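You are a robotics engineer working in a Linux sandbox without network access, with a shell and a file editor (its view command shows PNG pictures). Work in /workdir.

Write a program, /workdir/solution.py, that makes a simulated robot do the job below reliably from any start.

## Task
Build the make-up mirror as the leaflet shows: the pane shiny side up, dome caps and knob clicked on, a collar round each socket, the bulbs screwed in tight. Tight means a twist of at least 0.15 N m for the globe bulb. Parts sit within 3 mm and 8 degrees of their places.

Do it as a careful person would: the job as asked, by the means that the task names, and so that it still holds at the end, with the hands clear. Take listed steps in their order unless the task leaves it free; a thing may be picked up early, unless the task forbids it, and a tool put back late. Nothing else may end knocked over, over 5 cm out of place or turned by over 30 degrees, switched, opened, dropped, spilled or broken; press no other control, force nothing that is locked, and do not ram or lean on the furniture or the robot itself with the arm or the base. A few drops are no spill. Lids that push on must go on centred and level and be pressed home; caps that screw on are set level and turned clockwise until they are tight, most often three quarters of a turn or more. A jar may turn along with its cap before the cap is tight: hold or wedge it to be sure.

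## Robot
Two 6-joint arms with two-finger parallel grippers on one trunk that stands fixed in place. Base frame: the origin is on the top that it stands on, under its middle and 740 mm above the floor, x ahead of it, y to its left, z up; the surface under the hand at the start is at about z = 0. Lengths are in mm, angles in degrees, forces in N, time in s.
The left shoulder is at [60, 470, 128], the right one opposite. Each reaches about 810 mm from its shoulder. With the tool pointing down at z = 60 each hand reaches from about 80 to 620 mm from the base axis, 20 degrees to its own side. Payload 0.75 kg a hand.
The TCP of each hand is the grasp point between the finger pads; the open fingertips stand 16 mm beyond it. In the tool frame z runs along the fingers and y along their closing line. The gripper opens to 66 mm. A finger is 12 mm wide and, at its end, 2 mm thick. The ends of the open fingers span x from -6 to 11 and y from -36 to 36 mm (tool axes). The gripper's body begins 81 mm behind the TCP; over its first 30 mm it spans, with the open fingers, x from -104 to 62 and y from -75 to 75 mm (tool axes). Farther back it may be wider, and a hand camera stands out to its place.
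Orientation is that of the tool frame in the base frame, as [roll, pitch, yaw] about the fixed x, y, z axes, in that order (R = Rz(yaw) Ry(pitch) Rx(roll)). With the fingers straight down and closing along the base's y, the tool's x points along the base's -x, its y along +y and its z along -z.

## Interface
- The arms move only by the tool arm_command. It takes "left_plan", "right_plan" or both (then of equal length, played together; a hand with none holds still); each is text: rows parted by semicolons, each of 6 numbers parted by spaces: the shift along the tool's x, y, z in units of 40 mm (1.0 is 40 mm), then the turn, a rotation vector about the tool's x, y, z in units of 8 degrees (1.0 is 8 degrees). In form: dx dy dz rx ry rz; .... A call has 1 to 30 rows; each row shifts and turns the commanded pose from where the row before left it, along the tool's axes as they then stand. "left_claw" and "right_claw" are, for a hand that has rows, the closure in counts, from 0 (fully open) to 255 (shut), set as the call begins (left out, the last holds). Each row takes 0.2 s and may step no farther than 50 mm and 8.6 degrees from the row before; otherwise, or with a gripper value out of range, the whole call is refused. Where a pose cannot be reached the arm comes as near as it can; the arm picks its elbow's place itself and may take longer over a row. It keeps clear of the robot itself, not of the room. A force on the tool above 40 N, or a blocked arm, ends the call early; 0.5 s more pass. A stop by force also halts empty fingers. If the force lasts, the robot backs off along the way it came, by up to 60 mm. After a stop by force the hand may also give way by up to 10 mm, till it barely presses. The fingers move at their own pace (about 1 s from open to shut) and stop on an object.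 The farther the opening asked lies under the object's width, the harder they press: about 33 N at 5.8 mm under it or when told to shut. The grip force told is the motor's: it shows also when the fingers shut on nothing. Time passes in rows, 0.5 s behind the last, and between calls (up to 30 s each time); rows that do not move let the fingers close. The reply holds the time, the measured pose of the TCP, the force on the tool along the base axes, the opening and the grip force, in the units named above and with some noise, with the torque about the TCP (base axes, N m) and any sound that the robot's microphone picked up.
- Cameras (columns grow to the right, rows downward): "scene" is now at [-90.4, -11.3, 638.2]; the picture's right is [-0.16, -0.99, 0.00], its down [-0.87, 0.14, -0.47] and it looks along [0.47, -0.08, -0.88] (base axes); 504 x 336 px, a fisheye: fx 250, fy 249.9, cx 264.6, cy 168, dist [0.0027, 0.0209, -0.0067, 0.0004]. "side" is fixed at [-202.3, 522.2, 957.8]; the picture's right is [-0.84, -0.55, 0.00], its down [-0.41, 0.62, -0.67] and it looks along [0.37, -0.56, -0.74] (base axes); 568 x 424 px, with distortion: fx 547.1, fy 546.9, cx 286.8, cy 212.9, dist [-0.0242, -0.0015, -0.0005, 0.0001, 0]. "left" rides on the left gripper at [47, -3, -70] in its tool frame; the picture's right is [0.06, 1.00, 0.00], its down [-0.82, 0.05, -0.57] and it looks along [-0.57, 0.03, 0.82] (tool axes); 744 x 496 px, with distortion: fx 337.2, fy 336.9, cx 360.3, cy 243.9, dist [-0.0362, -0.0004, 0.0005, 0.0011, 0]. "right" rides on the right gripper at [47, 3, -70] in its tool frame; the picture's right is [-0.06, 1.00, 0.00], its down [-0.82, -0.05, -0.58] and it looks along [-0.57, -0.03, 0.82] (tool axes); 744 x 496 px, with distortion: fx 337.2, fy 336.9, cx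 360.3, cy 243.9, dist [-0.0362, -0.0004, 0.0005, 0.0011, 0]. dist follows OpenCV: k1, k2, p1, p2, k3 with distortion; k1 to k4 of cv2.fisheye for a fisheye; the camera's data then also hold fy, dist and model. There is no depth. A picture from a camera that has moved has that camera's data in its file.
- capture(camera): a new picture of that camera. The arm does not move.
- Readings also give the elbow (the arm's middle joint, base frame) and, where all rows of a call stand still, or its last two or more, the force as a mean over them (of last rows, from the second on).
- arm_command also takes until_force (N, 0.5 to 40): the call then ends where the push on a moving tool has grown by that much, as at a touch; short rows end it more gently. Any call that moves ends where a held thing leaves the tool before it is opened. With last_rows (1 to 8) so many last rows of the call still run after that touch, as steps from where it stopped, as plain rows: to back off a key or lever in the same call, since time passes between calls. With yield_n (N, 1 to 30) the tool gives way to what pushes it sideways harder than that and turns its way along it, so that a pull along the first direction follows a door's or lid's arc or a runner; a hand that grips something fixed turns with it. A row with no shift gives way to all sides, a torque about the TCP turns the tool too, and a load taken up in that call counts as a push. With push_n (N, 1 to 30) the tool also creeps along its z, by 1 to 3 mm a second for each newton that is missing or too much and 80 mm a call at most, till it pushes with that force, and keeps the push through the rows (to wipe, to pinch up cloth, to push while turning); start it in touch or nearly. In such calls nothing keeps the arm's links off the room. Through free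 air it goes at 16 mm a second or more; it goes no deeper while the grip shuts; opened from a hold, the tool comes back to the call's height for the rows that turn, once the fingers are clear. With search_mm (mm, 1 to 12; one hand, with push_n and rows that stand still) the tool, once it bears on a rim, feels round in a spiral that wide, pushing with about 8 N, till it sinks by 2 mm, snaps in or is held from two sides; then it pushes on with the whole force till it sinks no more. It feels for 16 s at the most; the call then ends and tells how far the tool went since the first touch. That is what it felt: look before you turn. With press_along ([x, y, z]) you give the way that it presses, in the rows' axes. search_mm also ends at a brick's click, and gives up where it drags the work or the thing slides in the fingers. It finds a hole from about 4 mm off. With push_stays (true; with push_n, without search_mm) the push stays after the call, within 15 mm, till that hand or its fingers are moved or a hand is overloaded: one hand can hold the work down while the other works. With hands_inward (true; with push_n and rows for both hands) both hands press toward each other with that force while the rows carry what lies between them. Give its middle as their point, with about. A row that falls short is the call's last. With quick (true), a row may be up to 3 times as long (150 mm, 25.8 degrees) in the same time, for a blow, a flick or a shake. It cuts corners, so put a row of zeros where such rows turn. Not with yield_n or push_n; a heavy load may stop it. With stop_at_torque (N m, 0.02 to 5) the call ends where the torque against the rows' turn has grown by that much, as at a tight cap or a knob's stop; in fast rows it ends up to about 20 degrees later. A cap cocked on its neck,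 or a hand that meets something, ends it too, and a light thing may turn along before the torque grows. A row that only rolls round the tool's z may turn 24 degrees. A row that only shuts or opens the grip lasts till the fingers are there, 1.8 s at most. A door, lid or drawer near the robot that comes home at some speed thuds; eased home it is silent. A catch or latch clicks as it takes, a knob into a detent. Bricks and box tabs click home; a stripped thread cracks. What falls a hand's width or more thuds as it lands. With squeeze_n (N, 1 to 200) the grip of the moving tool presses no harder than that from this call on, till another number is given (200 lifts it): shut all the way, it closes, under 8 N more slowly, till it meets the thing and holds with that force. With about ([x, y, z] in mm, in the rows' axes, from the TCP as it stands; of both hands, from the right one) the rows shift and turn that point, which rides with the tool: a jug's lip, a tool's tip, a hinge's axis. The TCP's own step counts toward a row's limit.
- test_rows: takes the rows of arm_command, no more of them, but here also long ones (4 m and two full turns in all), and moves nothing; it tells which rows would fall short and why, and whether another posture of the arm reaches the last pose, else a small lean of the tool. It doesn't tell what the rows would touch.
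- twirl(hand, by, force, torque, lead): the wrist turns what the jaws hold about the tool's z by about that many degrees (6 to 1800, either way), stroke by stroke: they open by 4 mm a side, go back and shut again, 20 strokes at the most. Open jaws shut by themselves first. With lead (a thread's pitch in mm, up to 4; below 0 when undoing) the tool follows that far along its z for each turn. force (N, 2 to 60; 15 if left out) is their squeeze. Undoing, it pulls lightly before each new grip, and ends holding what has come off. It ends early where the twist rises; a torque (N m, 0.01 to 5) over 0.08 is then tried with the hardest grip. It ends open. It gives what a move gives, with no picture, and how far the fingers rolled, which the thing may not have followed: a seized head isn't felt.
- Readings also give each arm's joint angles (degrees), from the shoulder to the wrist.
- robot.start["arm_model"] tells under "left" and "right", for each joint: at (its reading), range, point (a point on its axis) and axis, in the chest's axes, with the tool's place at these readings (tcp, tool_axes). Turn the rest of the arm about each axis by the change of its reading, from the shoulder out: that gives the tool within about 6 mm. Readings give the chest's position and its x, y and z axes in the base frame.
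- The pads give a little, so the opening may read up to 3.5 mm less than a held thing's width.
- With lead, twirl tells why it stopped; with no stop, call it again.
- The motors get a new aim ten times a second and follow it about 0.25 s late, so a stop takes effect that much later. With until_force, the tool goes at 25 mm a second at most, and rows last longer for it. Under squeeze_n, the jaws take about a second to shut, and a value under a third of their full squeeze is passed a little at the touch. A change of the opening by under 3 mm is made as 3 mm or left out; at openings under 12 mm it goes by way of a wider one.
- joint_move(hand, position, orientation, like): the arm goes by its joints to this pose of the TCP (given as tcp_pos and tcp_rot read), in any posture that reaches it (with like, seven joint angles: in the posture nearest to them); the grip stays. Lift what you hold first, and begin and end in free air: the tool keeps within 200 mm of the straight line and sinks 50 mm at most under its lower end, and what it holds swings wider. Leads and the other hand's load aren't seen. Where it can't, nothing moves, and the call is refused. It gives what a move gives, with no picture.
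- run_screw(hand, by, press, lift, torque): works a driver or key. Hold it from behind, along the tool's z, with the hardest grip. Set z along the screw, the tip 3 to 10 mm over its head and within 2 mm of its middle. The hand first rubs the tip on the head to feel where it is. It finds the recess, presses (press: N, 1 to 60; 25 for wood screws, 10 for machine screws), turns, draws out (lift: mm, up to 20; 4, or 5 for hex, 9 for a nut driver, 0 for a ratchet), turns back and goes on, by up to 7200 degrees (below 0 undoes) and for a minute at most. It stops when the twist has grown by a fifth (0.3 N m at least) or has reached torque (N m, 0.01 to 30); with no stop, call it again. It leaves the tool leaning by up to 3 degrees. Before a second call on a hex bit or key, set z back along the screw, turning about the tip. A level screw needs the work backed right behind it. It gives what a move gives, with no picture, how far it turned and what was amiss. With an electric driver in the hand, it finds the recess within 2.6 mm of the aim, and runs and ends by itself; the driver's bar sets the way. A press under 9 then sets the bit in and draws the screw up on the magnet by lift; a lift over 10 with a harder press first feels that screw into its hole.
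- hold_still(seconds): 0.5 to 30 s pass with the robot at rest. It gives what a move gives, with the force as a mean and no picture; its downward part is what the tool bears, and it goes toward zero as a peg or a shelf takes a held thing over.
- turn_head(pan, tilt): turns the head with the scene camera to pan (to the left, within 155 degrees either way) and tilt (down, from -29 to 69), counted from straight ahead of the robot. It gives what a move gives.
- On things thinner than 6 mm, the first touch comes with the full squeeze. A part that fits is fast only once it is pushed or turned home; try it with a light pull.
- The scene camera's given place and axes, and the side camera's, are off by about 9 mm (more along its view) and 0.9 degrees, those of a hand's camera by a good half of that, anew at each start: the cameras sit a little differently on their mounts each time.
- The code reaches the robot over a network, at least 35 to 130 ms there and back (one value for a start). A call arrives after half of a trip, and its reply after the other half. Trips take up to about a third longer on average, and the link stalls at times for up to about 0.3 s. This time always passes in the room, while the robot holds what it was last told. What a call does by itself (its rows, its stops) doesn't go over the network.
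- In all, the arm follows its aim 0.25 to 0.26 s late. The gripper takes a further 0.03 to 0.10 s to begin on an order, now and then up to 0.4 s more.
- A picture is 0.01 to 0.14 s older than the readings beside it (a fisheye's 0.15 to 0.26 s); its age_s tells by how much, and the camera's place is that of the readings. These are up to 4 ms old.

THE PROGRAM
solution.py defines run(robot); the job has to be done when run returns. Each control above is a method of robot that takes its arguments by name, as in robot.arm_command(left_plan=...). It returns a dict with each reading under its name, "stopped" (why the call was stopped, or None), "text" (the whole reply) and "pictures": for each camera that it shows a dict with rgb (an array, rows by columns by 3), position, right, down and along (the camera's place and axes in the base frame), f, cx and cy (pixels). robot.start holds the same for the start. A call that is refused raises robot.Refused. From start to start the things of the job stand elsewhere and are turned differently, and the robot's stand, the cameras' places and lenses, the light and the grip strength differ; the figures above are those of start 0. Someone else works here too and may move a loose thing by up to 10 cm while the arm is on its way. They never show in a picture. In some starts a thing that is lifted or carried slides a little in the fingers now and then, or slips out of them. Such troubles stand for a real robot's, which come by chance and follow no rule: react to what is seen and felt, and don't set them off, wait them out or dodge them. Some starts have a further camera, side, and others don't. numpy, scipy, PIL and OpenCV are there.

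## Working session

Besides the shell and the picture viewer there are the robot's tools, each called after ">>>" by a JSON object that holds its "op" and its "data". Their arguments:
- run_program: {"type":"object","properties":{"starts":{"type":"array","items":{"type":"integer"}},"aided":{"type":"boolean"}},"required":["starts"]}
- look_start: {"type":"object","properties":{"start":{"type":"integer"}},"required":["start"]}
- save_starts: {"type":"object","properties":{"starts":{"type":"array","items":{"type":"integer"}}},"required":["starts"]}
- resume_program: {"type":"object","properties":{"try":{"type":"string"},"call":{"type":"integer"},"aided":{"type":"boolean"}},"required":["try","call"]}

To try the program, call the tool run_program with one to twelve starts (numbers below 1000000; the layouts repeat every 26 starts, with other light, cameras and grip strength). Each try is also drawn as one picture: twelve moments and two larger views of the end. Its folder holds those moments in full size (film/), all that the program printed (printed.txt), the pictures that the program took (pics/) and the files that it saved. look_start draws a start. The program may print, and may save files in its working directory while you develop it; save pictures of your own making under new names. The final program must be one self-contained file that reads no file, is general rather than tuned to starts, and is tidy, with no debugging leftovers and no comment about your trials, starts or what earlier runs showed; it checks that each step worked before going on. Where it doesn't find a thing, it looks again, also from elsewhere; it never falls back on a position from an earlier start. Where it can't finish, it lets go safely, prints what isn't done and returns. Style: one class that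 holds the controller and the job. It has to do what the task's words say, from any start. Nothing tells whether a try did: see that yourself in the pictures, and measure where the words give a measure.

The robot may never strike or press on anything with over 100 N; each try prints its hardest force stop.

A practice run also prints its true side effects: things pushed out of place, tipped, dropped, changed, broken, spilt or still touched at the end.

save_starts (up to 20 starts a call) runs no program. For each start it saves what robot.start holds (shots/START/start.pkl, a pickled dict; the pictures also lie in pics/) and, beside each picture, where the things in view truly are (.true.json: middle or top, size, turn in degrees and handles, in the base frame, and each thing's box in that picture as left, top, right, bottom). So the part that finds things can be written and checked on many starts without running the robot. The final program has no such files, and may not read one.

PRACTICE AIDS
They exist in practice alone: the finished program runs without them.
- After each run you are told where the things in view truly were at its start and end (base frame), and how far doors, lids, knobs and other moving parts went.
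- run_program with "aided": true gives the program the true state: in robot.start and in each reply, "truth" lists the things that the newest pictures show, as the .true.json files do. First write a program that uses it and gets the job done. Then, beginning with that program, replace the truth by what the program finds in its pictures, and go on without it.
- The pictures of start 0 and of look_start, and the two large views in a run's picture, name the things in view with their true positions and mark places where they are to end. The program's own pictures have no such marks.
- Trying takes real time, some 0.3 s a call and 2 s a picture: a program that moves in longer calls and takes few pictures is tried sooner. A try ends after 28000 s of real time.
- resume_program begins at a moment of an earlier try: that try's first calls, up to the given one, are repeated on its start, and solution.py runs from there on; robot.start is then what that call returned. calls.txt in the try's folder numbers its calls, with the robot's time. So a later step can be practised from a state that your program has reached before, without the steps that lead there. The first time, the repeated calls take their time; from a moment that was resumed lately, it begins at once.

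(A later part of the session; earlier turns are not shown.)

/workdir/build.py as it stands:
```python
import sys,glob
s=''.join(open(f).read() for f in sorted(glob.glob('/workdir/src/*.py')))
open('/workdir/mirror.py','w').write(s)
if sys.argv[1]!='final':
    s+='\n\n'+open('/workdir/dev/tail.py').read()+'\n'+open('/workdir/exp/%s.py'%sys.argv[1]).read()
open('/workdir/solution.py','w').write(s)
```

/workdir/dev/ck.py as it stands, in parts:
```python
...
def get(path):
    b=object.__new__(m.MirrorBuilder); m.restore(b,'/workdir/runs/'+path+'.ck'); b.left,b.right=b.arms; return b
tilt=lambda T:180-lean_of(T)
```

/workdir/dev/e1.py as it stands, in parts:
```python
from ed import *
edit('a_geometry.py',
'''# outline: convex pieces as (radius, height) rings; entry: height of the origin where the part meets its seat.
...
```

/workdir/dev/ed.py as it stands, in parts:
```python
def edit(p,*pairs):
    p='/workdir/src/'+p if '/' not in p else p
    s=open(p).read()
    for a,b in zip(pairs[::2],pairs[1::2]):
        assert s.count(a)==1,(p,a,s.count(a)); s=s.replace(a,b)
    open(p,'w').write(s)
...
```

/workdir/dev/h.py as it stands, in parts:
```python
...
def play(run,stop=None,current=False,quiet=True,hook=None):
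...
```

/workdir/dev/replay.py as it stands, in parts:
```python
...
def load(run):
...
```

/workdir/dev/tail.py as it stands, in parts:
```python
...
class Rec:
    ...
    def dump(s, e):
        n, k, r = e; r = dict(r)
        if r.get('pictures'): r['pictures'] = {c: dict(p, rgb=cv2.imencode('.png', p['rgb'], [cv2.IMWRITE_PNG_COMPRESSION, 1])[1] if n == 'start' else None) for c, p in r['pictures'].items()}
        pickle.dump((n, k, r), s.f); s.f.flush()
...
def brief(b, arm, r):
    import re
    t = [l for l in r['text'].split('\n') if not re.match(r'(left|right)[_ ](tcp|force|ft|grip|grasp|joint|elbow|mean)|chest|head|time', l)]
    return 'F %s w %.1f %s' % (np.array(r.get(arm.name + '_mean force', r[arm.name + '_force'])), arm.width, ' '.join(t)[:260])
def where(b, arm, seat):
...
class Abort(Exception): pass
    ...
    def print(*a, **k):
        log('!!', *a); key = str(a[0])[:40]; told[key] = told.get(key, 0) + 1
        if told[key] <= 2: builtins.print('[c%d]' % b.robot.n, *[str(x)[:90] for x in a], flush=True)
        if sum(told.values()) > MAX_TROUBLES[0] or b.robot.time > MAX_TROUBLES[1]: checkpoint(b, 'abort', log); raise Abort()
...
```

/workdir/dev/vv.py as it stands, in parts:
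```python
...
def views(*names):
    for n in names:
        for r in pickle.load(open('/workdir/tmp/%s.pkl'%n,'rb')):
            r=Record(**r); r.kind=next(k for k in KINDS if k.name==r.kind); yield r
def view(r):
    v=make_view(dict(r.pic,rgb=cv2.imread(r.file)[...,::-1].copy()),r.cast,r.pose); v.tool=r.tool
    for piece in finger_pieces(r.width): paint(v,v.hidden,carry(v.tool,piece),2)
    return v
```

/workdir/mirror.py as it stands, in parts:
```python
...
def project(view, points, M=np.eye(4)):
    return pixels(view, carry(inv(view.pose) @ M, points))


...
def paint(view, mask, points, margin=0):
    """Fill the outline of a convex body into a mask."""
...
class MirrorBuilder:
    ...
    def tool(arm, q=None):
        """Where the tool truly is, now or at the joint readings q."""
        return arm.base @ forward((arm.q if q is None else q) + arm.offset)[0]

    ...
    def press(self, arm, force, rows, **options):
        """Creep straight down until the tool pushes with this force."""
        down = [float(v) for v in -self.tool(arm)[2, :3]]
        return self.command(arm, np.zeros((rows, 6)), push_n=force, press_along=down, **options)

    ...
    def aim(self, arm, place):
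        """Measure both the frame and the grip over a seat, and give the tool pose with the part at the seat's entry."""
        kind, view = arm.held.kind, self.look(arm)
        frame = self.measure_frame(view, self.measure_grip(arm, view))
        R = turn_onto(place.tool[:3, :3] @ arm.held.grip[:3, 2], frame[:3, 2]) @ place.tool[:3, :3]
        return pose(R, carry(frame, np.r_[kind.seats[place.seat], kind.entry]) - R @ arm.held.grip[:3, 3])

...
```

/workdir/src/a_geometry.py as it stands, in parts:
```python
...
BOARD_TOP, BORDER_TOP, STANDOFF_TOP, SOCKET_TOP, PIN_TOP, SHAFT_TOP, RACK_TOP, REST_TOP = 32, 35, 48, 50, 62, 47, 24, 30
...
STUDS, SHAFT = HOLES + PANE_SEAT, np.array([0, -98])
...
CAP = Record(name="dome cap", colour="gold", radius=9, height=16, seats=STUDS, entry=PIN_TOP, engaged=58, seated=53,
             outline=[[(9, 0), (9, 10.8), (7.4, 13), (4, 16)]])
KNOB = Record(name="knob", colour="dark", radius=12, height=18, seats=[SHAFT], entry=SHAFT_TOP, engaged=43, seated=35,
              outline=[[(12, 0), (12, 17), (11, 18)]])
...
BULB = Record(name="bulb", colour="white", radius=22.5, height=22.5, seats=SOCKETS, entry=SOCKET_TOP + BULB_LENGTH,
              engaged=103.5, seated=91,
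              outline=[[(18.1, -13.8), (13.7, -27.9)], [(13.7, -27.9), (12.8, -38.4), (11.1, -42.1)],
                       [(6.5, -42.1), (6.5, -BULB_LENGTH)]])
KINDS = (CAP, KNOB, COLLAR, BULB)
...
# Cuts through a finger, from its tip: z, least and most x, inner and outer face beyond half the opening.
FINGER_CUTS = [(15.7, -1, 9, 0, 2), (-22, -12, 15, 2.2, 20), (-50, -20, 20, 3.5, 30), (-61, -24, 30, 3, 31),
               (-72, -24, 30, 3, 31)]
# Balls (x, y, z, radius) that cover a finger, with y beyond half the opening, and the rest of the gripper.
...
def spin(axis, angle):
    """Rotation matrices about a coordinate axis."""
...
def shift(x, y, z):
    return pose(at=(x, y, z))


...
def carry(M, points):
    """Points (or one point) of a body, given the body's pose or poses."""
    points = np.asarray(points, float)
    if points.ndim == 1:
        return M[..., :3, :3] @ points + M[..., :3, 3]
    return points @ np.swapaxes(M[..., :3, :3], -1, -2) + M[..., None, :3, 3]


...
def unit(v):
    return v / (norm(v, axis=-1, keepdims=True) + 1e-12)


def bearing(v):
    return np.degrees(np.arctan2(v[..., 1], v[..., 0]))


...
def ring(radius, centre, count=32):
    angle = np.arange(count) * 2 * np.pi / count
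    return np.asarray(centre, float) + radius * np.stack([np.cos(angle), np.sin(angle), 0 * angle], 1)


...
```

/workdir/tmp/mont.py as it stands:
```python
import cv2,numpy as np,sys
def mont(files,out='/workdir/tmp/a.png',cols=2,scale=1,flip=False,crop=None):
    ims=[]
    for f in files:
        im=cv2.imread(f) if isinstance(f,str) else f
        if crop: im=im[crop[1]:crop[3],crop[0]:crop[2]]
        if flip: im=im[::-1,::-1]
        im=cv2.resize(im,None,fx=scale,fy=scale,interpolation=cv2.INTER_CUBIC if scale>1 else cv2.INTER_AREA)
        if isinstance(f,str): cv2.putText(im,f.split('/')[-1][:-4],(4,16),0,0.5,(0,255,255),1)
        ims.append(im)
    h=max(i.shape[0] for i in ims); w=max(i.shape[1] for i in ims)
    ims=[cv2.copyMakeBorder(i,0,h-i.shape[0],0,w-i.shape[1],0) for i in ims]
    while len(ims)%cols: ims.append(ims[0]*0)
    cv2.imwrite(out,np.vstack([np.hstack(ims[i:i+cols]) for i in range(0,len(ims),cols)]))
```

```bash
cd /workdir/dev; cat vv.py views.py; echo ----; cat ed.py; echo ----; cat h.py; echo ---; cat replay.py; echo ---; cat pics.py; cat tr.sh; cat ck.py
```

```text
from ck import *
from h import show
def views(*names):
    for n in names:
        for r in pickle.load(open('/workdir/tmp/%s.pkl'%n,'rb')):
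            r=Record(**r); r.kind=next(k for k in KINDS if k.name==r.kind); yield r
def view(r):
    v=make_view(dict(r.pic,rgb=cv2.imread(r.file)[...,::-1].copy()),r.cast,r.pose); v.tool=r.tool
    for piece in finger_pieces(r.width): paint(v,v.hidden,carry(v.tool,piece),2)
    return v
"""collect: python views.py name run... -> tmp/name.pkl with the aim views (picture file, pose, grip, frame...)"""
from h import *
import sys,pickle
out=[]
def hook(m,box):
    B=m.MirrorBuilder; aim,look=B.aim,B.look
    def aim2(s,arm,place):
        rec=dict(run=run,kind=arm.held.kind.name,seat=place.seat,grip0=arm.held.grip.copy(),frame0=s.frame.copy(),width=arm.width,cast=s.casts[arm.name],arm=arm.name,
                 fitted=[(p.kind.name,p.seat,p.height) for p in s.fitted])
        try: return aim(s,arm,place)
        finally:
            v=box.views[-1]; rec.update(n=v.n,file=v.file,pose=v.pose,tool=v.tool,grip=arm.held.grip.copy(),frame=s.frame.copy(),pic=box.R.L[v.n][2]['pictures'][arm.name],truth=box.R.L[v.n][2].get('truth')); out.append(rec)
    B.aim=aim2
for run in sys.argv[2:]: play(run,hook=hook)
pickle.dump(out,open('/workdir/tmp/%s.pkl'%sys.argv[1],'wb'))
----
def edit(p,*pairs):
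    p='/workdir/src/'+p if '/' not in p else p
    s=open(p).read()
    for a,b in zip(pairs[::2],pairs[1::2]):
        assert s.count(a)==1,(p,a,s.count(a)); s=s.replace(a,b)
    open(p,'w').write(s)
def between(p,a,b,new):
    p='/workdir/src/'+p if '/' not in p else p
    s=open(p).read(); assert s.count(a)==1,(a,s.count(a)); i=s.index(a); j=s.index(b,i+1) if b else len(s)
    open(p,'w').write(s[:i]+new+s[j:])
----
"""harness: b,views = play(run, until=call)  -- replays a run with its own (or the current) code"""
import sys,types,io,contextlib,re; sys.path.insert(0,'/workdir/dev')
from replay import *
from numpy.linalg import inv,norm
def play(run,stop=None,current=False,quiet=True,hook=None):
    src=open(f'/workdir/runs/{run}/solution.py').read()
    if current: src=open('/workdir/mirror.py').read()+'\n'+(src[src.index('import pickle, time as _time'):] if 'import pickle, time as _time' in src else '')
    m=types.ModuleType('m'); exec(compile(src,'sol','exec'),vars(m)); R=Replay(run,stop); m.Rec=lambda r:r; m.checkpoint=lambda *a:None; import os; os.chdir('/workdir/tmp')
    box=m.Record(views=[],b=None,m=m,R=R)
    look=m.MirrorBuilder.look
    def look2(s,arm,*a,**k):
        v=look(s,arm,*a,**k); box.b=s; v.n=R.n; v.file=R.file; v.arm=arm; v.grip=arm.held and arm.held.grip.copy(); v.frame=s.frame; box.views=box.views[-3:]+[v]; return v
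    m.MirrorBuilder.look=look2
    if hook: hook(m,box)
    with contextlib.redirect_stdout(io.StringIO() if quiet else sys.stdout),contextlib.redirect_stderr(io.StringIO() if quiet else sys.stderr):
        try: m.run(R)
        except End as e: box.end=str(e)
    return box
def show(m,v,items,zoom=2,reach=2,around=None,size=300):
    im=cv2.resize(np.clip(v.image[...,::-1]-6,0,255).astype(np.uint8),None,fx=zoom,fy=zoom,interpolation=cv2.INTER_CUBIC)
    for tr,M in items:
      for points,ahead,away,colour in tr(v,M):
        if not len(points): continue
        at=m.project(v,points,M); normal=m.unit(m.project(v,ahead,M)-at)@[[0,-1],[1,0]]; normal*=np.sign((normal*(m.project(v,away,M)-at)).sum(1))[:,None]
        f,c=m.find_edges(v,at,normal,colour,reach); d=((f-at)*normal).sum(1); free=m.in_view(v,at)
        for a,dd,cc,fr in zip(at,d,c,free):
            if fr: cv2.circle(im,tuple(int(x*zoom+(zoom-1)/2+.5) for x in a),2 if zoom>1 else 1,(255,0,0) if not cc else (0,255,0) if abs(dd)<.9 else (0,0,255),-1)
    if around is not None:
        c=(m.project(v,np.asarray(around,float))*zoom).astype(int); im=im[max(c[1]-size,0):c[1]+size,max(c[0]-size,0):c[0]+size]
    return im
---
import sys,pickle,glob,cv2,numpy as np; sys.path[:0]=['/workdir/tmp','/workdir']
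from mont import mont
np.set_printoptions(precision=2,suppress=True,linewidth=200)
def load(run):
    f=open(f'/workdir/runs/{run}/log.pkl','rb'); L=[]
    while True:
        try: L.append(pickle.load(f))
        except EOFError: break
    pics=sorted(glob.glob(f'/workdir/runs/{run}/pics/*.png'),key=lambda p:int(p.split('/')[-1].split('_')[0]))
    n=sum(e[0]=='capture' for e in L); pics=pics[len(pics)-n:]; i=0
    for name,k,r in L:
        if name=='capture': r['file']=pics[i]; i+=1
        if name=='start':
            for p in r.get('pictures',{}).values(): p['rgb']=cv2.imdecode(p['rgb'],1)
    return L
class End(BaseException): pass
class Replay:
    class Refused(Exception): pass
    def __init__(s,run,stop=None): s.L=load(run); s.start=s.L[0][2]; s.n=0; s.time=0; s.pics=0; s.stop=stop
    def __getattr__(s,name):
        def g(**k):
            s.n+=1
            if s.n>=len(s.L) or s.n==s.stop: raise End('end')
            n,kk,r=s.L[s.n]
            if name=='arm_command' and n=='capture': s.n-=1; return s.cmd
            while name=='capture' and n=='arm_command' and s.n+1<len(s.L): s.n+=1; s.cmd=r; n,kk,r=s.L[s.n]
            if n=='arm_command': s.cmd=r
            if n!=name: raise End(f'diverged at {s.n}: {name} vs {n}')
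            if 'refused' in r: raise s.Refused(r['refused'])
            s.time=r.get('time',s.time); s.last=r
            if n=='capture':
                s.pics+=1; s.file=r['file']; c=kk['camera']; return dict(r,pictures={c:dict(r['pictures'][c],rgb=cv2.imread(r['file'])[...,::-1].copy())})
            return r
        return g
def draw(m,view,items,zoom=1,hidden=True):
    im=np.clip(view.image[...,::-1]-6,0,255).astype(np.uint8).copy()
    if hidden: cv2.drawContours(im,cv2.findContours(view.hidden,cv2.RETR_LIST,cv2.CHAIN_APPROX_NONE)[0],-1,(255,0,255),1)
    im=cv2.resize(im,None,fx=zoom,fy=zoom,interpolation=cv2.INTER_CUBIC)
    for traces,M,col in items:
        for t in traces(view,M):
            if len(t[0]):
                for u in m.project(view,t[0],M):
                    if abs(u).max()<2000: cv2.circle(im,tuple(int(round((a*zoom+(zoom-1)/2)*8)) for a in u),8,col,-1,shift=3)
    return im
---
"""pics.py run:call[:x0,y0,x1,y1] ... -> tmp/a.png (nearest capture at or before call)"""
from h import *
ims=[];C={}
for a in sys.argv[1:]:
    p=a.split(':'); L=C.setdefault(p[0],load(p[0]) if p[0] not in C else None); n=int(p[1])
    while L[n][0]!='capture': n-=1
    im=cv2.imread(L[n][2]['file'])
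    if len(p)>2:
        x0,y0,x1,y1=map(int,p[2].split(',')); im=im[y0:y1,x0:x1]; z=min(744/im.shape[1],496/im.shape[0]); im=cv2.resize(im,None,fx=z,fy=z,interpolation=cv2.INTER_CUBIC)
    im=cv2.copyMakeBorder(im[:496,:744],0,max(496-im.shape[0],0),0,max(744-im.shape[1],0),0); cv2.putText(im,'%s c%d'%(p[0],n),(5,20),0,.6,(0,255,255),2); ims.append(im)
if len(ims)%2 and len(ims)>1: ims.append(ims[0]*0)
cv2.imwrite('/workdir/tmp/a.png',np.vstack([np.hstack(ims[i:i+2]) for i in range(0,len(ims),2)]))
#!/bin/bash
# tr.sh run from to [exclude]
X=${4:-settle\\|roll\\|search}
awk -v a=$2 -v b=$3 '{split($2,c,"[c\\]]"); if (c[2]+0>=a && c[2]+0<=b) print}' /workdir/runs/$1/trace.txt | grep -v "^\[[0-9]* c[0-9]*\] \($X\)" | sed 's/the \(right\|left\) tool went since the first touch//; s/stopped in row//; s/  */ /g; s/^\[[0-9]* /[/' | cut -c1-${W:-125}
import sys,types,pickle,time; sys.path[:0]=['/workdir/tmp','/workdir']
m=types.ModuleType('m'); exec(compile(open('/workdir/mirror.py').read()+'\n'+open('/workdir/dev/tail.py').read(),'mirror.py','exec'),vars(m))
globals().update({k:v for k,v in vars(m).items() if not k.startswith('__')})
def get(path):
    b=object.__new__(m.MirrorBuilder); m.restore(b,'/workdir/runs/'+path+'.ck'); b.left,b.right=b.arms; return b
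tilt=lambda T:180-lean_of(T)
```

```bash
cd /workdir/dev; export OMP_NUM_THREADS=1; cat > m1.py <<'E'
from vv import *
from replay import draw
V=list(views('v1','v2'))
print(len(V),{k.name:sum(r.kind is k for r in V) for k in KINDS})
ims=[]
for k in KINDS:
    r=[r for r in V if r.kind is k][5]; v=view(r)
    im=np.clip((np.clip(v.image[...,::-1]-6,0,255)/255)**0.55*255,0,255).astype(np.uint8).copy()
    cv2.drawContours(im,cv2.findContours(v.hidden,cv2.RETR_LIST,cv2.CHAIN_APPROX_NONE)[0],-1,(255,0,255),1)
    cv2.putText(im,'%s w %.1f'%(k.name,r.width),(5,20),0,.6,(0,255,255),2)
    ims.append(im)
cv2.imwrite('/workdir/tmp/a.png',np.vstack([np.hstack(ims[:2]),np.hstack(ims[2:])]))
E
python m1.py
```

```text
96 {'dome cap': 29, 'knob': 5, 'collar': 33, 'bulb': 29}Traceback (most recent call last):
  File "/workdir/dev/m1.py", line 7, in <module>
    r=[r for r in V if r.kind is k][5]; v=view(r)
      ~~~~~~~~~~~~~~~~~~~~~~~~~~~~~^^^
IndexError: list index out of range
```

View /workdir/tmp/a.png

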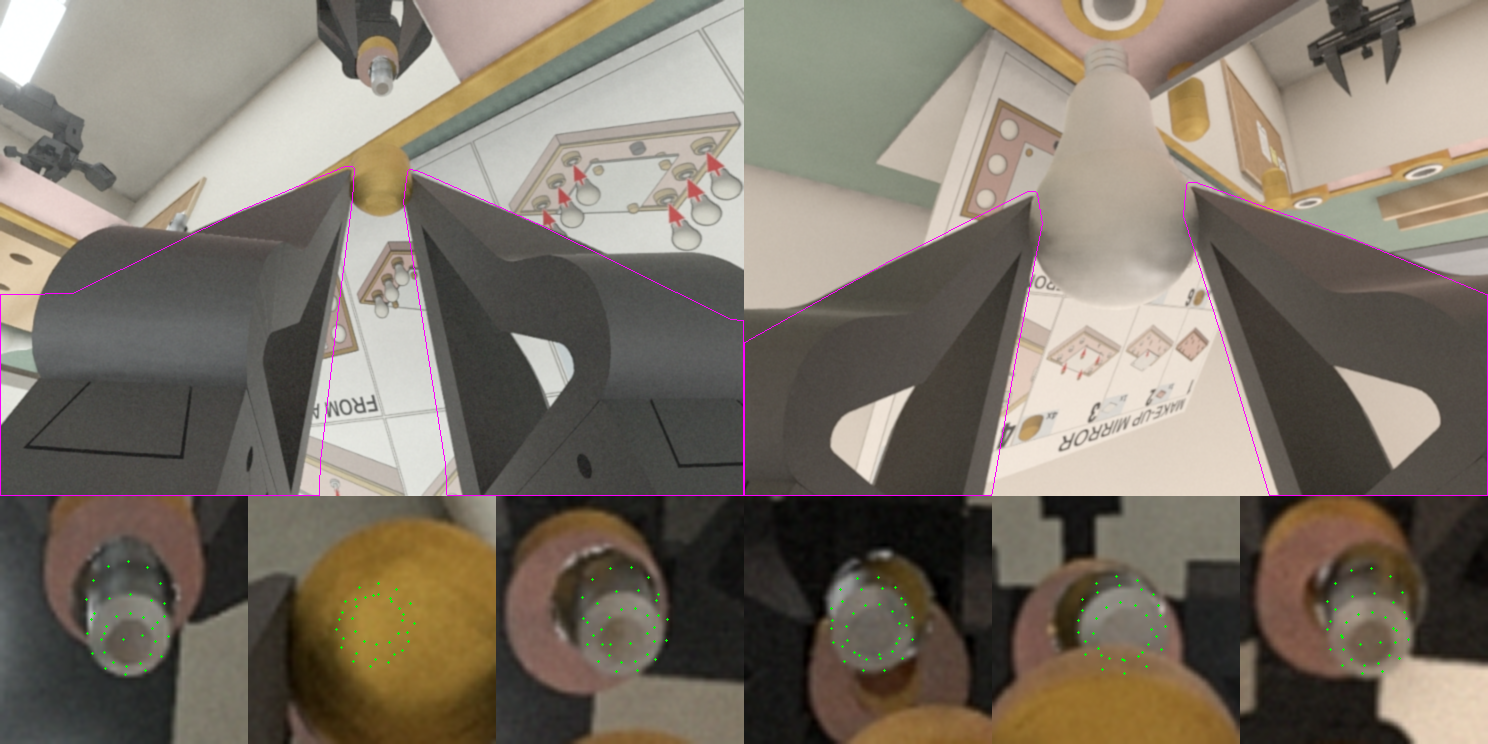

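```bash
cd /workdir/dev; export OMP_NUM_THREADS=1; cat > m1.py <<'E'
from vv import *
import ck
V=list(views('v1','v2'))
def pieces(width):
    mount=[(x,y+width/2,z) for x,_,z in ring(13,(0,0,0),12)@spin(0,90)+(C[0],0,C[1]) for y in (20,C[2])]
    return [np.array(mount)*(1,s,1) for s in (-1,1)]
C=eval(sys.argv[1])
ims=[]
for k in KINDS:
    r=[r for r in V if r.kind is k][4]; v=view(r)
    for p in pieces(r.width): paint(v,v.hidden,carry(v.tool,p),2)
    im=np.clip((np.clip(v.image[...,::-1]-6,0,255)/255)**0.55*255,0,255).astype(np.uint8).copy()
    cv2.drawContours(im,cv2.findContours(v.hidden,cv2.RETR_LIST,cv2.CHAIN_APPROX_NONE)[0],-1,(255,0,255),1)
    cv2.putText(im,'%s w %.1f'%(k.name,r.width),(5,20),0,.6,(0,255,255),2)
    ims.append(im)
cv2.imwrite('/workdir/tmp/a.png',np.vstack([np.hstack(ims[:2]),np.hstack(ims[2:])]))
E
python m1.py "(4,-48,42)"
```

```text
(no output)
```

View /workdir/tmp/a.png

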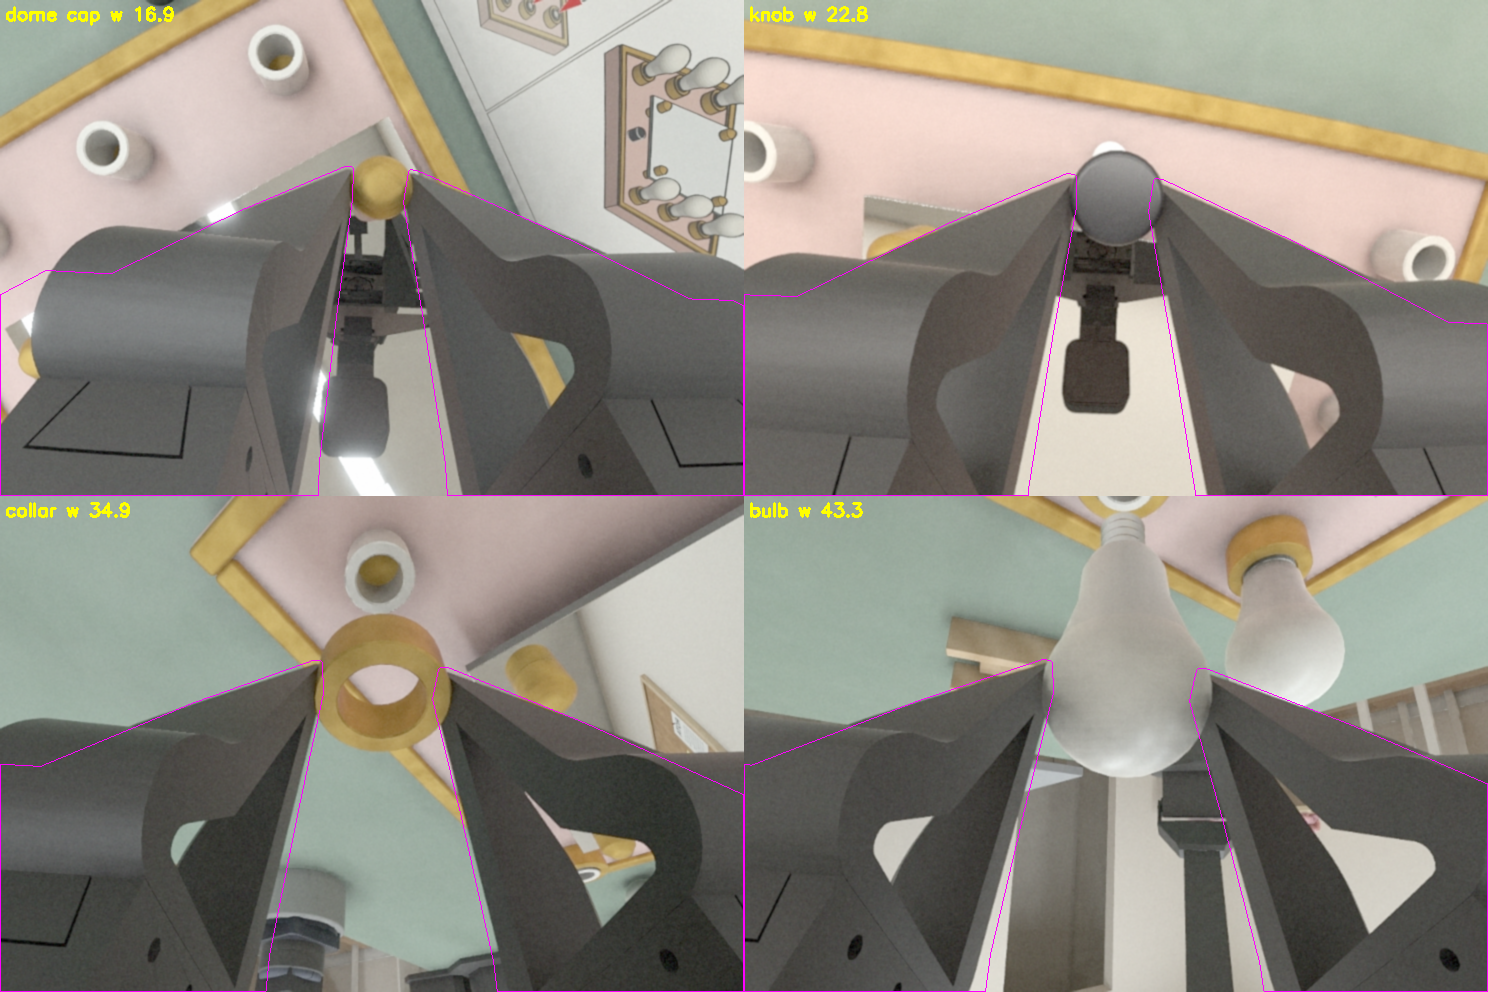

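```bash
cd /workdir/dev; export OMP_NUM_THREADS=1; python - <<'E'
from ed import *
edit('a_geometry.py','''FINGER_CUTS = [(15.7, -1, 9, 0, 2), (-22, -12, 15, 2.2, 20), (-50, -20, 20, 3.5, 30), (-61, -24, 30, 3, 31),
               (-72, -24, 30, 3, 31)]''','''FINGER_CUTS = [(15.7, -1, 9, 0, 2), (-22, -12, 15, 2.2, 20), (-35, -16, 16, 3, 24), (-38, -17, 24.5, 3, 26),
               (-50, -20, 29, 3.5, 30), (-72, -24, 30, 3, 31)]''')
E
cd ..; python build.py full; cd dev; sed -i 's/^    for p in pieces.*//; s/^C=eval.*//; s/\[4\]; v=view/[-1]; v=view/' m1.py; sed -i "s/^cv2.imwrite.*/cv2.imwrite('\/workdir\/tmp\/a.png',cv2.resize(np.vstack([np.hstack(ims[:2]),np.hstack(ims[2:])]),None,fx=.6,fy=.6,interpolation=cv2.INTER_AREA))/" m1.py; python m1.py
```

```text
(no output)
```

View /workdir/tmp/a.png

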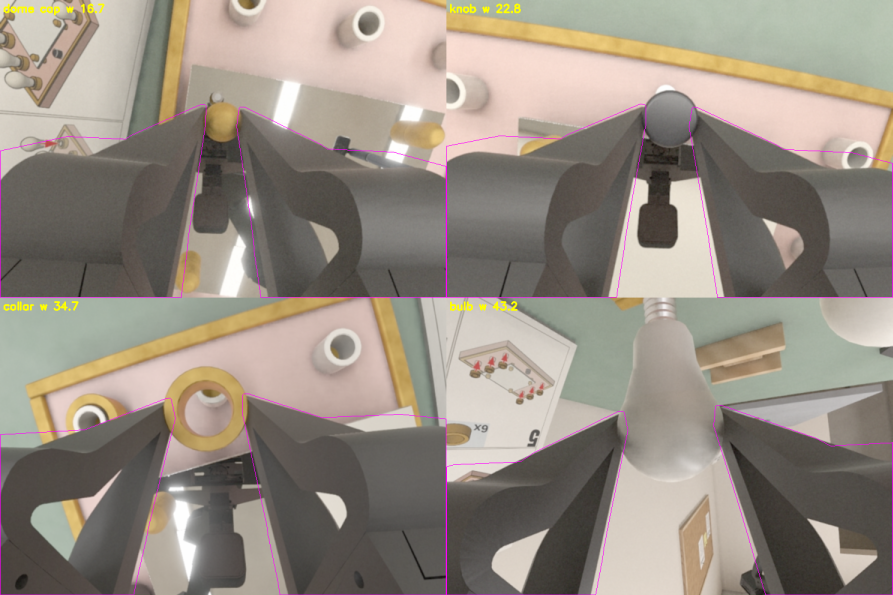

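```bash
cd /workdir; export OMP_NUM_THREADS=1; cat dev/ins.py; python dev/ins.py 019 | cut -c1-170 | head -60
```

```text
import re,sys,glob
for f in sorted(glob.glob('/workdir/runs/%s_*/trace.txt'%sys.argv[1])):
    out={}; kind=None
    for l in open(f):
        m=re.search(r'\] plan (\w+)',l)
        if m: kind=m.group(1)
        m=re.search(r'\] press (3|4) +(\{.search_mm.: \d\})? *\[([^\]]*)\]',l)
        if m and kind:
            v=[float(x) for x in m.group(3).split()]
            out.setdefault(kind,[]).append((' (%.1f,%.1f)'%(v[0],v[1]) if m.group(1)=='3' else 'S' if m.group(2) else 'p')+'%.0f'%v[2])
        elif '!!' in l and kind: out.setdefault(kind,[]).append('!')
    for k,v in out.items(): print(f.split('/')[-2][-4:],k,''.join(v)[:260])
rt42 dome  (-0.5,-0.6)59p54 (0.1,-1.2)55 (-1.0,0.2)61S53 (-0.6,-0.2)61S53 (451.6,125.2)89
rt42 knob  (0.0,-0.3)40p36
rt42 collar  (0.1,-0.5)50S32 (0.8,0.3)49S31 (1.2,1.9)49S31 (-0.3,0.6)49S32 (-0.1,-0.3)49S33 (-0.2,0.5)50S32
rt42 bulb  (0.7,0.5)99 (0.9,0.1)100 (0.8,0.3)100! (-0.8,0.5)106S100 (0.1,-0.2)107S107! (-0.1,-0.1)107S104p104! (0.1,-0.1)108S100 (1.3,-1.4)104p99!
rt43 dome  (-0.2,0.2)61S53 (0.5,-0.5)62S55!!!!!!!!!!!!!!!
rt44 dome ! (-0.0,-1.3)55 (0.3,-0.0)55 (0.2,-1.3)53 (-0.8,-1.9)60S53
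rt44 knob  (0.2,-0.1)36
rt44 collar  (-0.3,1.0)50S31 (-1.4,0.8)50S41p40 (0.7,0.6)34 (0.9,2.1)32 (-0.3,1.9)49S32!!!!!!!!!!!!!!
rt45 dome  (1.1,-0.8)55 (0.1,-0.2)55 (-1.9,-1.1)53 (1.3,-1.2)62S62! (0.6,-0.9)62S54
rt45 knob  (0.3,0.1)45p36
rt45 collar  (-0.2,0.2)50S50! (1.4,0.2)38p32 (-0.5,-0.8)50S31 (0.2,0.8)50S31 (0.6,-0.7)50S32 (-0.6,0.8)50S32 (-0.3,0.9)42p38
rt45 bulb  (1.5,0.7)100 (1.1,1.5)104p100 (0.2,2.2)100 (1.8,1.2)104p100! (1.4,0.8)100! (-0.1,0.9)106S106! (1.4,1.6)106S100!
rt46 dome  (1.6,0.1)53 (1.4,-0.8)57p54 (-0.0,-0.0)62S55 (-0.8,0.4)62S53
rt46 knob  (1.2,0.1)39p35
rt46 collar  (0.7,2.5)43p32 (0.9,0.8)40p32 (0.4,1.4)50S32 (-0.0,0.2)49S32 (-0.4,0.5)50S32 (0.8,-0.9)44p32
rt46 bulb  (1.2,0.9)100 (1.2,1.0)106S100 (0.8,2.0)100 (-0.5,-0.4)103p100 (1.3,-0.7)106S100 (0.5,-0.7)105p102!
rt47 dome  (0.2,0.9)61S54 (0.1,1.5)54! (0.2,-0.7)60S54 (1.3,1.1)61S54
rt47 knob  (-0.3,0.4)46S36
rt47 collar  (-1.0,0.2)50S32 (0.9,0.6)50S32 (0.5,1.3)48S38p37 (0.0,-0.1)49S39p37 (0.3,1.0)49S31 (0.8,-0.2)50S32
rt47 bulb  (1.4,0.4)105S99 (-0.3,1.3)105S100 (-1.0,1.2)100 (0.8,1.3)107S100 (-0.0,0.6)107S100 (-0.1,-0.6)107S100!
rt48 dome ! (0.1,0.2)62S54! (0.6,-0.3)62S53 (0.6,-0.8)62S54 (274.6,81.6)86 (-0.4,-0.2)55!!!!!!!!!!!!!
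rt49 dome  (1.1,-0.6)59p54! (0.8,-0.4)54 (-1.0,0.7)62S54 (-0.5,-2.5)54
rt49 knob  (-0.7,-0.2)46S36
rt49 collar  (0.7,0.4)41p32 (0.6,-0.7)50S31 (-0.4,1.3)36p31 (0.2,-0.8)49S49! (0.4,-0.1)49S31 (-0.0,1.2)40p32 (0.8,-0.3)49S46p45! (-0.4,-1.8)50S42p41
rt49 bulb  (1.1,0.8)100 (-0.3,1.6)107S101 (0.8,0.3)105p100 (0.7,1.4)106S100 (0.5,0.5)100 (-0.4,2.6)106S101!
```

```bash
cd /workdir/dev; export OMP_NUM_THREADS=1; cat > b1.py <<'E'
from h import *
import sys,pickle
out=[]
def hook(m,box):
    B=m.MirrorBuilder; aim,press=B.aim,B.press
    def aim2(s,arm,place):
        e=aim(s,arm,place); v=box.views[-1]
        out.append(dict(run=run,n=v.n,kind=arm.held.kind.name,arm=arm.name,seat=place.seat,entry=e,grip=arm.held.grip.copy(),frame=s.frame.copy(),presses=[],q=arm.q.copy(),base=arm.base)); return e
    def press2(s,arm,f,n,**k):
        t0=s.tool(arm); r=press(s,arm,f,n,**k)
        if arm.held and out and arm.held.kind.name==out[-1]['kind'] and f!=1.5: out[-1]['presses'].append((f,bool(k),t0,s.tool(arm),r[arm.name+'_force']))
        return r
    B.aim=aim2; B.press=press2
for run in sys.argv[2:]: play(run,hook=hook)
pickle.dump(out,open('/workdir/tmp/%s.pkl'%sys.argv[1],'wb'))
E
(python b1.py b1 019_start42 019_start43 019_start44 019_start45 & python b1.py b2 019_start46 019_start47 019_start48 019_start49; wait) 2>&1 | tail; ls -la ../tmp/b?.pkl
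```

```text
-rw-r--r-- 1 agent agent 75361 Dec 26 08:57 ../tmp/b1.pkl
-rw-r--r-- 1 agent agent 87724 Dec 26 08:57 ../tmp/b2.pkl
```

```bash
cd /workdir/dev; export OMP_NUM_THREADS=1; cat > b2.py <<'E'
from ck import *
D=sum((pickle.load(open('/workdir/tmp/%s.pkl'%n,'rb')) for n in sys.argv[1:]),[])
for kind in KINDS:
    rows=[]
    for d in D:
        if d['kind']!=kind.name or not d['presses']: continue
        tip=np.array([0,0,-57.5 if kind is BULB else 0]); seat=carry(d['entry']@d['grip'],tip)
        H=spin(2,bearing(d['entry'][:3,0]*(1,1,0)+(d['entry'][:3,2]*(1,1,0))*np.sign(1)))  # heading
        y=unit(d['entry'][:3,1]*(1,1,0)); x=np.cross((0,0,1),y); x*=np.sign(x@d['entry'][:3,0]); H=np.array([x,y,(0,0,1)]).T
        out=unit((seat-d['base'][:3,3])*(1,1,0)); O=np.array([out,np.cross((0,0,1),out),(0,0,1)]).T
        f=lambda T:(carry(T@d['grip'],tip)-seat)
        P=[p for p in d['presses'] if 3<=p[0]<=4]
        first0,first=f(P[0][2]),f(P[0][3]); last=f(P[-1][3])
        direct=first[2]<-2.5
        ok=last[2]<-4
        rows.append(np.r_[direct,ok,first0@H,last@H,first0@O,last@O])
        if kind is CAP or kind is KNOB: print(d['run'][-2:],d['arm'][0],'tilt %2.0f'%tilt(d['entry']),'direct' if direct else '      ','start',(first0@H).round(1),'first',(first@H).round(1),'last',(last@H).round(1),'radial',(last@O)[:2].round(1))
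    R=np.array(rows); ok=R[:,1]>0
    print(kind.name,len(R),'direct',R[:,0].sum(),'| tool: start',R[:,2:4].mean(0),R[:,2:4].std(0),'last',R[ok,5:7].mean(0),R[ok,5:7].std(0),'| radial: start',R[:,8:10].mean(0),'last',R[ok,11:13].mean(0),R[ok,11:13].std(0))
    d=R[:,0]>0; print('    direct: last',R[d,5:7].mean(0),R[d,5:7].std(0),'radial',R[d,11:13].mean(0),R[d,11:13].std(0))
E
python b2.py b1 b2
```

```text
42 l tilt  1 direct start [-0.1  0.3 -0.4] first [-0.4 -0.6 -3.3] last [-0.6 -1.1 -8.5] radial [-0.  -1.2]
42 l tilt  7 direct start [-0.8 -0.7 -1.4] first [-1.2 -0.6 -7.4] last [-1.2 -0.6 -7.4] radial [ 1.1 -0.7]
42 l tilt 16        start [-1.3 -0.6 -0.6] first [-1.   0.4 -1.4] last [-1.5  0.9 -9.3] radial [-1.7 -0.6]
42 l tilt 33        start [-0.2  0.3 -1.4] first [-0.1  0.6 -1.8] last [ 0.6  1.5 -9.3] radial [ 0.4 -1.5]
43 l tilt  1        start [-0.1 -0.  -0.7] first [ 0.1 -0.2 -1.1] last [ 1.  -0.6 -8.9] radial [-1.1 -0.2]
43 l tilt  7        start [-0.   0.   0.3] first [-0.7  0.1  0. ] last [-1.6  0.8 -6.6] radial [1.6 0.7]
44 l tilt  1 direct start [-0.4 -0.4 -2. ] first [-1.2 -0.7 -6.7] last [-1.2 -0.7 -6.7] radial [ 1.3 -0.6]
44 l tilt  0 direct start [ 0.1  0.7 -2.5] first [-0.3  0.1 -7.5] last [-0.3  0.1 -7.5] radial [0.2 0.3]
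44 l tilt  6 direct start [-1.   0.2 -1.9] first [-1.4 -0.1 -8.8] last [-1.4 -0.1 -8.8] radial [ 1.3 -0.4]
44 l tilt 25        start [ 0.5  0.5 -1.1] first [ 1.8  1.1 -2.1] last [ 0.7  1.6 -9.5] radial [-0.  -1.8]
45 l tilt  1 direct start [-0.9 -0.2 -0.2] first [-1.4  0.  -6.9] last [-1.4  0.  -6.9] radial [1.4 0.2]
45 l tilt  1 direct start [-0.2 -0.1 -0.2] first [-0.2 -0.  -7.2] last [-0.2 -0.  -7.2] radial [0.1 0.2]
45 l tilt  6 direct start [ 0.7  1.6 -3. ] first [ 1.2  1.7 -8.7] last [ 1.2  1.7 -8.7] radial [ 0.1 -2.1]
45 l tilt 25        start [ 1.1 -0.8  0.4] first [ 1.6 -0.8  0.2] last [ 0.6 -0.8  0.1] radial [0.8 0.6]
45 l tilt 25        start [ 0.5 -0.4  0.3] first [ 0.8 -0.8  0.2] last [ 2.5  1.6 -8.7] radial [ 0.6 -3. ]
46 l tilt  1 direct start [-0.1  1.  -1.7] first [-0.2  1.6 -8.6] last [-0.2  1.6 -8.6] radial [1.1 1.2]
46 l tilt  0 direct start [ 0.4 -0.  -0.4] first [ 1.   1.2 -4.9] last [ 1.   1.2 -7.8] radial [1.6 0. ]
46 l tilt  0        start [-0.1 -0.1  0.2] first [0.  0.1 0.3] last [ 2.3  2.2 -7.6] radial [3.1 0.7]
46 l tilt  8        start [ 0.1 -0.8 -0.6] first [ 0.1 -0.8 -0.6] last [-0.4  1.8 -9.3] radial [1.7 0.7]
47 l tilt  1        start [ 0.3  0.2 -0.3] first [ 0.8 -0.1 -0.7] last [ 1.5 -0.9 -8.7] radial [-1.6  0.8]
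47 l tilt  8 direct start [ 1.  -0.4 -0.9] first [ 1.2 -0.6 -7.6] last [ 1.2 -0.6 -7.6] radial [-1.1  0.7]
47 l tilt 15        start [-0.5 -0.  -1.4] first [-0.7 -0.3 -1.8] last [ 0.2 -0.2 -7.9] radial [-0.2 -0.2]
47 l tilt 32        start [0.9 0.3 0.2] first [ 1.6  0.6 -0.7] last [ 2.3 -0.6 -7.9] radial [-0.9  2.2]
48 l tilt  1        start [ 0.3 -0.  -0.1] first [ 0.3  0.1 -0.2] last [13.2  5.8 -8.7] radial [ 9.3 11. ]
48 l tilt  1        start [0.3 0.4 0.3] first [0.4 0.6 0.3] last [-1.7  0.9 -8.6] radial [ 0.5 -1.9]
48 l tilt  8        start [-0.3  0.9  0.3] first [-0.3  1.   0.3] last [-2.3  1.5 -8.3] radial [ 2.1 -1.8]
48 l tilt  7 direct start [ 0.3 -0.4 -2.4] first [ 0.3 -0.2 -7.5] last [ 0.3 -0.2 -7.5] radial [-0.2 -0.2]
49 l tilt  1 direct start [-0.2 -0.5  0.5] first [-0.9  1.  -2.5] last [-1.1  1.2 -8.2] radial [1.5 0.6]
49 l tilt  3 direct start [-0.2  0.6 -0.5] first [-0.8  0.2 -8.3] last [-0.8  0.2 -8.3] radial [0.8 0.4]
49 l tilt  1        start [ 1.1 -0.4  0.4] first [ 1.1 -0.4  0.4] last [-0.6  0.6 -8.3] radial [0.4 0.8]
49 l tilt 14 direct start [ 0.8  0.4 -0.8] first [ 1.3  2.2 -8.3] last [ 1.3  2.2 -8.3] radial [ 1.7 -1.9]
dome cap 31 direct 15.0 | tool: start [0.07 0.05] [0.6  0.55] last [0.42 0.73] [2.7  1.35] | radial: start [ 0.15 -0.  ] last [0.83 0.08] [1.92 2.33]
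    direct: last [-0.23  0.34] [0.96 0.96] radial [ 0.71 -0.23] [0.8  0.91]
42 l tilt  8 direct start [ 0.8  0.3 -1.1] first [-0.  -0.2 -7.2] last [ -0.5  -0.3 -11.4] radial [0.6 0.2]
44 l tilt 25 direct start [-0.1  0.8 -2.2] first [ -0.2  -0.1 -11.4] last [ -0.2  -0.1 -11.4] radial [0.2 0.2]
45 l tilt  1 direct start [-0.2  0.4 -1.4] first [-0.3  0.1 -2.6] last [  0.    0.1 -11.8] radial [-0.1 -0. ]
46 l tilt 32 direct start [ 1.3 -0.5 -2.7] first [ 0.9 -0.9 -8.1] last [  1.6  -0.2 -12.3] radial [1.5 0.7]
47 l tilt  1        start [-0.2 -0.5 -1.3] first [-0.2 -0.5 -1.5] last [  1.1  -1.3 -11.6] radial [-1.1  1.3]
49 l tilt  1        start [-0.7  0.1 -1.4] first [-0.8  0.2 -1.5] last [  0.4   3.4 -11.3] radial [ 3.3 -1. ]
knob 6 direct 4.0 | tool: start [0.15 0.12] [0.67 0.47] last [0.41 0.26] [0.75 1.49] | radial: start [-0.25 -0.  ] last [0.72 0.21] [1.4 0.7]
    direct: last [ 0.25 -0.14] [0.83 0.15] radial [0.54 0.26] [0.61 0.26]
collar 38 direct 10.0 | tool: start [ 0.07 -0.02] [0.59 0.53] last [-0.53  0.23] [1.62 1.19] | radial: start [0.11 0.03] last [ 0.96 -0.07] [1.65 0.84]
    direct: last [ 0.   -0.15] [1.62 0.92] radial [ 1.6  -0.06] [0.75 0.61]
bulb 33 direct 17.0 | tool: start [-0.28 -0.02] [0.79 0.69] last [-2.1  -0.38] [2.22 1.  ] | radial: start [0.32 0.05] last [ 1.81 -0.03] [2.33 1.34]
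    direct: last [-1.43 -0.58] [0.87 0.68] radial [ 1.46 -0.35] [0.74 0.9 ]
```

```bash
cd /workdir/dev; export OMP_NUM_THREADS=1; (python views.py v1 019_start42 019_start43 019_start44 019_start45 & python views.py v2 019_start46 019_start47 019_start48 019_start49; wait); cat > m2.py <<'E'
from vv import *
V=[r for r in views('v1','v2') if r.kind is CAP]
D={(d['run'],d['n']):d for n in ('b1','b2') for d in pickle.load(open('/workdir/tmp/%s.pkl'%n,'rb'))}
ims=[]
for r in V:
    v=view(r); d=D.get((r.run,r.n))
    if not d or not d['presses']: continue
    top=r.frame@shift(*STUDS[r.seat],PIN_TOP)
    c=project(v,top[:3,3]); Z=4; S=22
    x0,y0=int(c[0])-S,int(c[1])-S
    im=np.clip(v.image[...,::-1]-6,0,255).astype(np.uint8)[y0:y0+2*S,x0:x0+2*S]
    if im.shape[:2]!=(2*S,2*S): continue
    im=cv2.resize(im,None,fx=Z,fy=Z,interpolation=cv2.INTER_CUBIC)
    for u in project(v,ring(3.5,(0,0,-1.2),16),top): cv2.circle(im,tuple(int(round(a)) for a in (u-(x0,y0))*Z+(Z-1)/2),1,(0,255,0),-1)
    P=[p for p in d['presses'] if 3<=p[0]<=4]
    for T,col in ((P[0][3],(0,0,255)),(P[-1][3],(255,0,0))):
        p=(T@d['grip'])[:3,3].copy(); p[2]=PIN_TOP-1.2
        cv2.drawMarker(im,tuple(int(round(a)) for a in (project(v,p)-(x0,y0))*Z+(Z-1)/2),col,0,9,1)
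    cv2.putText(im,'%s c%d %.1f'%(r.run[-2:],r.n,(P[0][3]@d['grip'])[2,3]-62),(3,12),0,.45,(0,255,255),1); ims.append(im)
while len(ims)%8: ims.append(ims[0]*0)
cv2.imwrite('/workdir/tmp/a.png',np.vstack([np.hstack(ims[i:i+8]) for i in range(0,len(ims),8)]))
E
python m2.py
```

```text
(no output)
```

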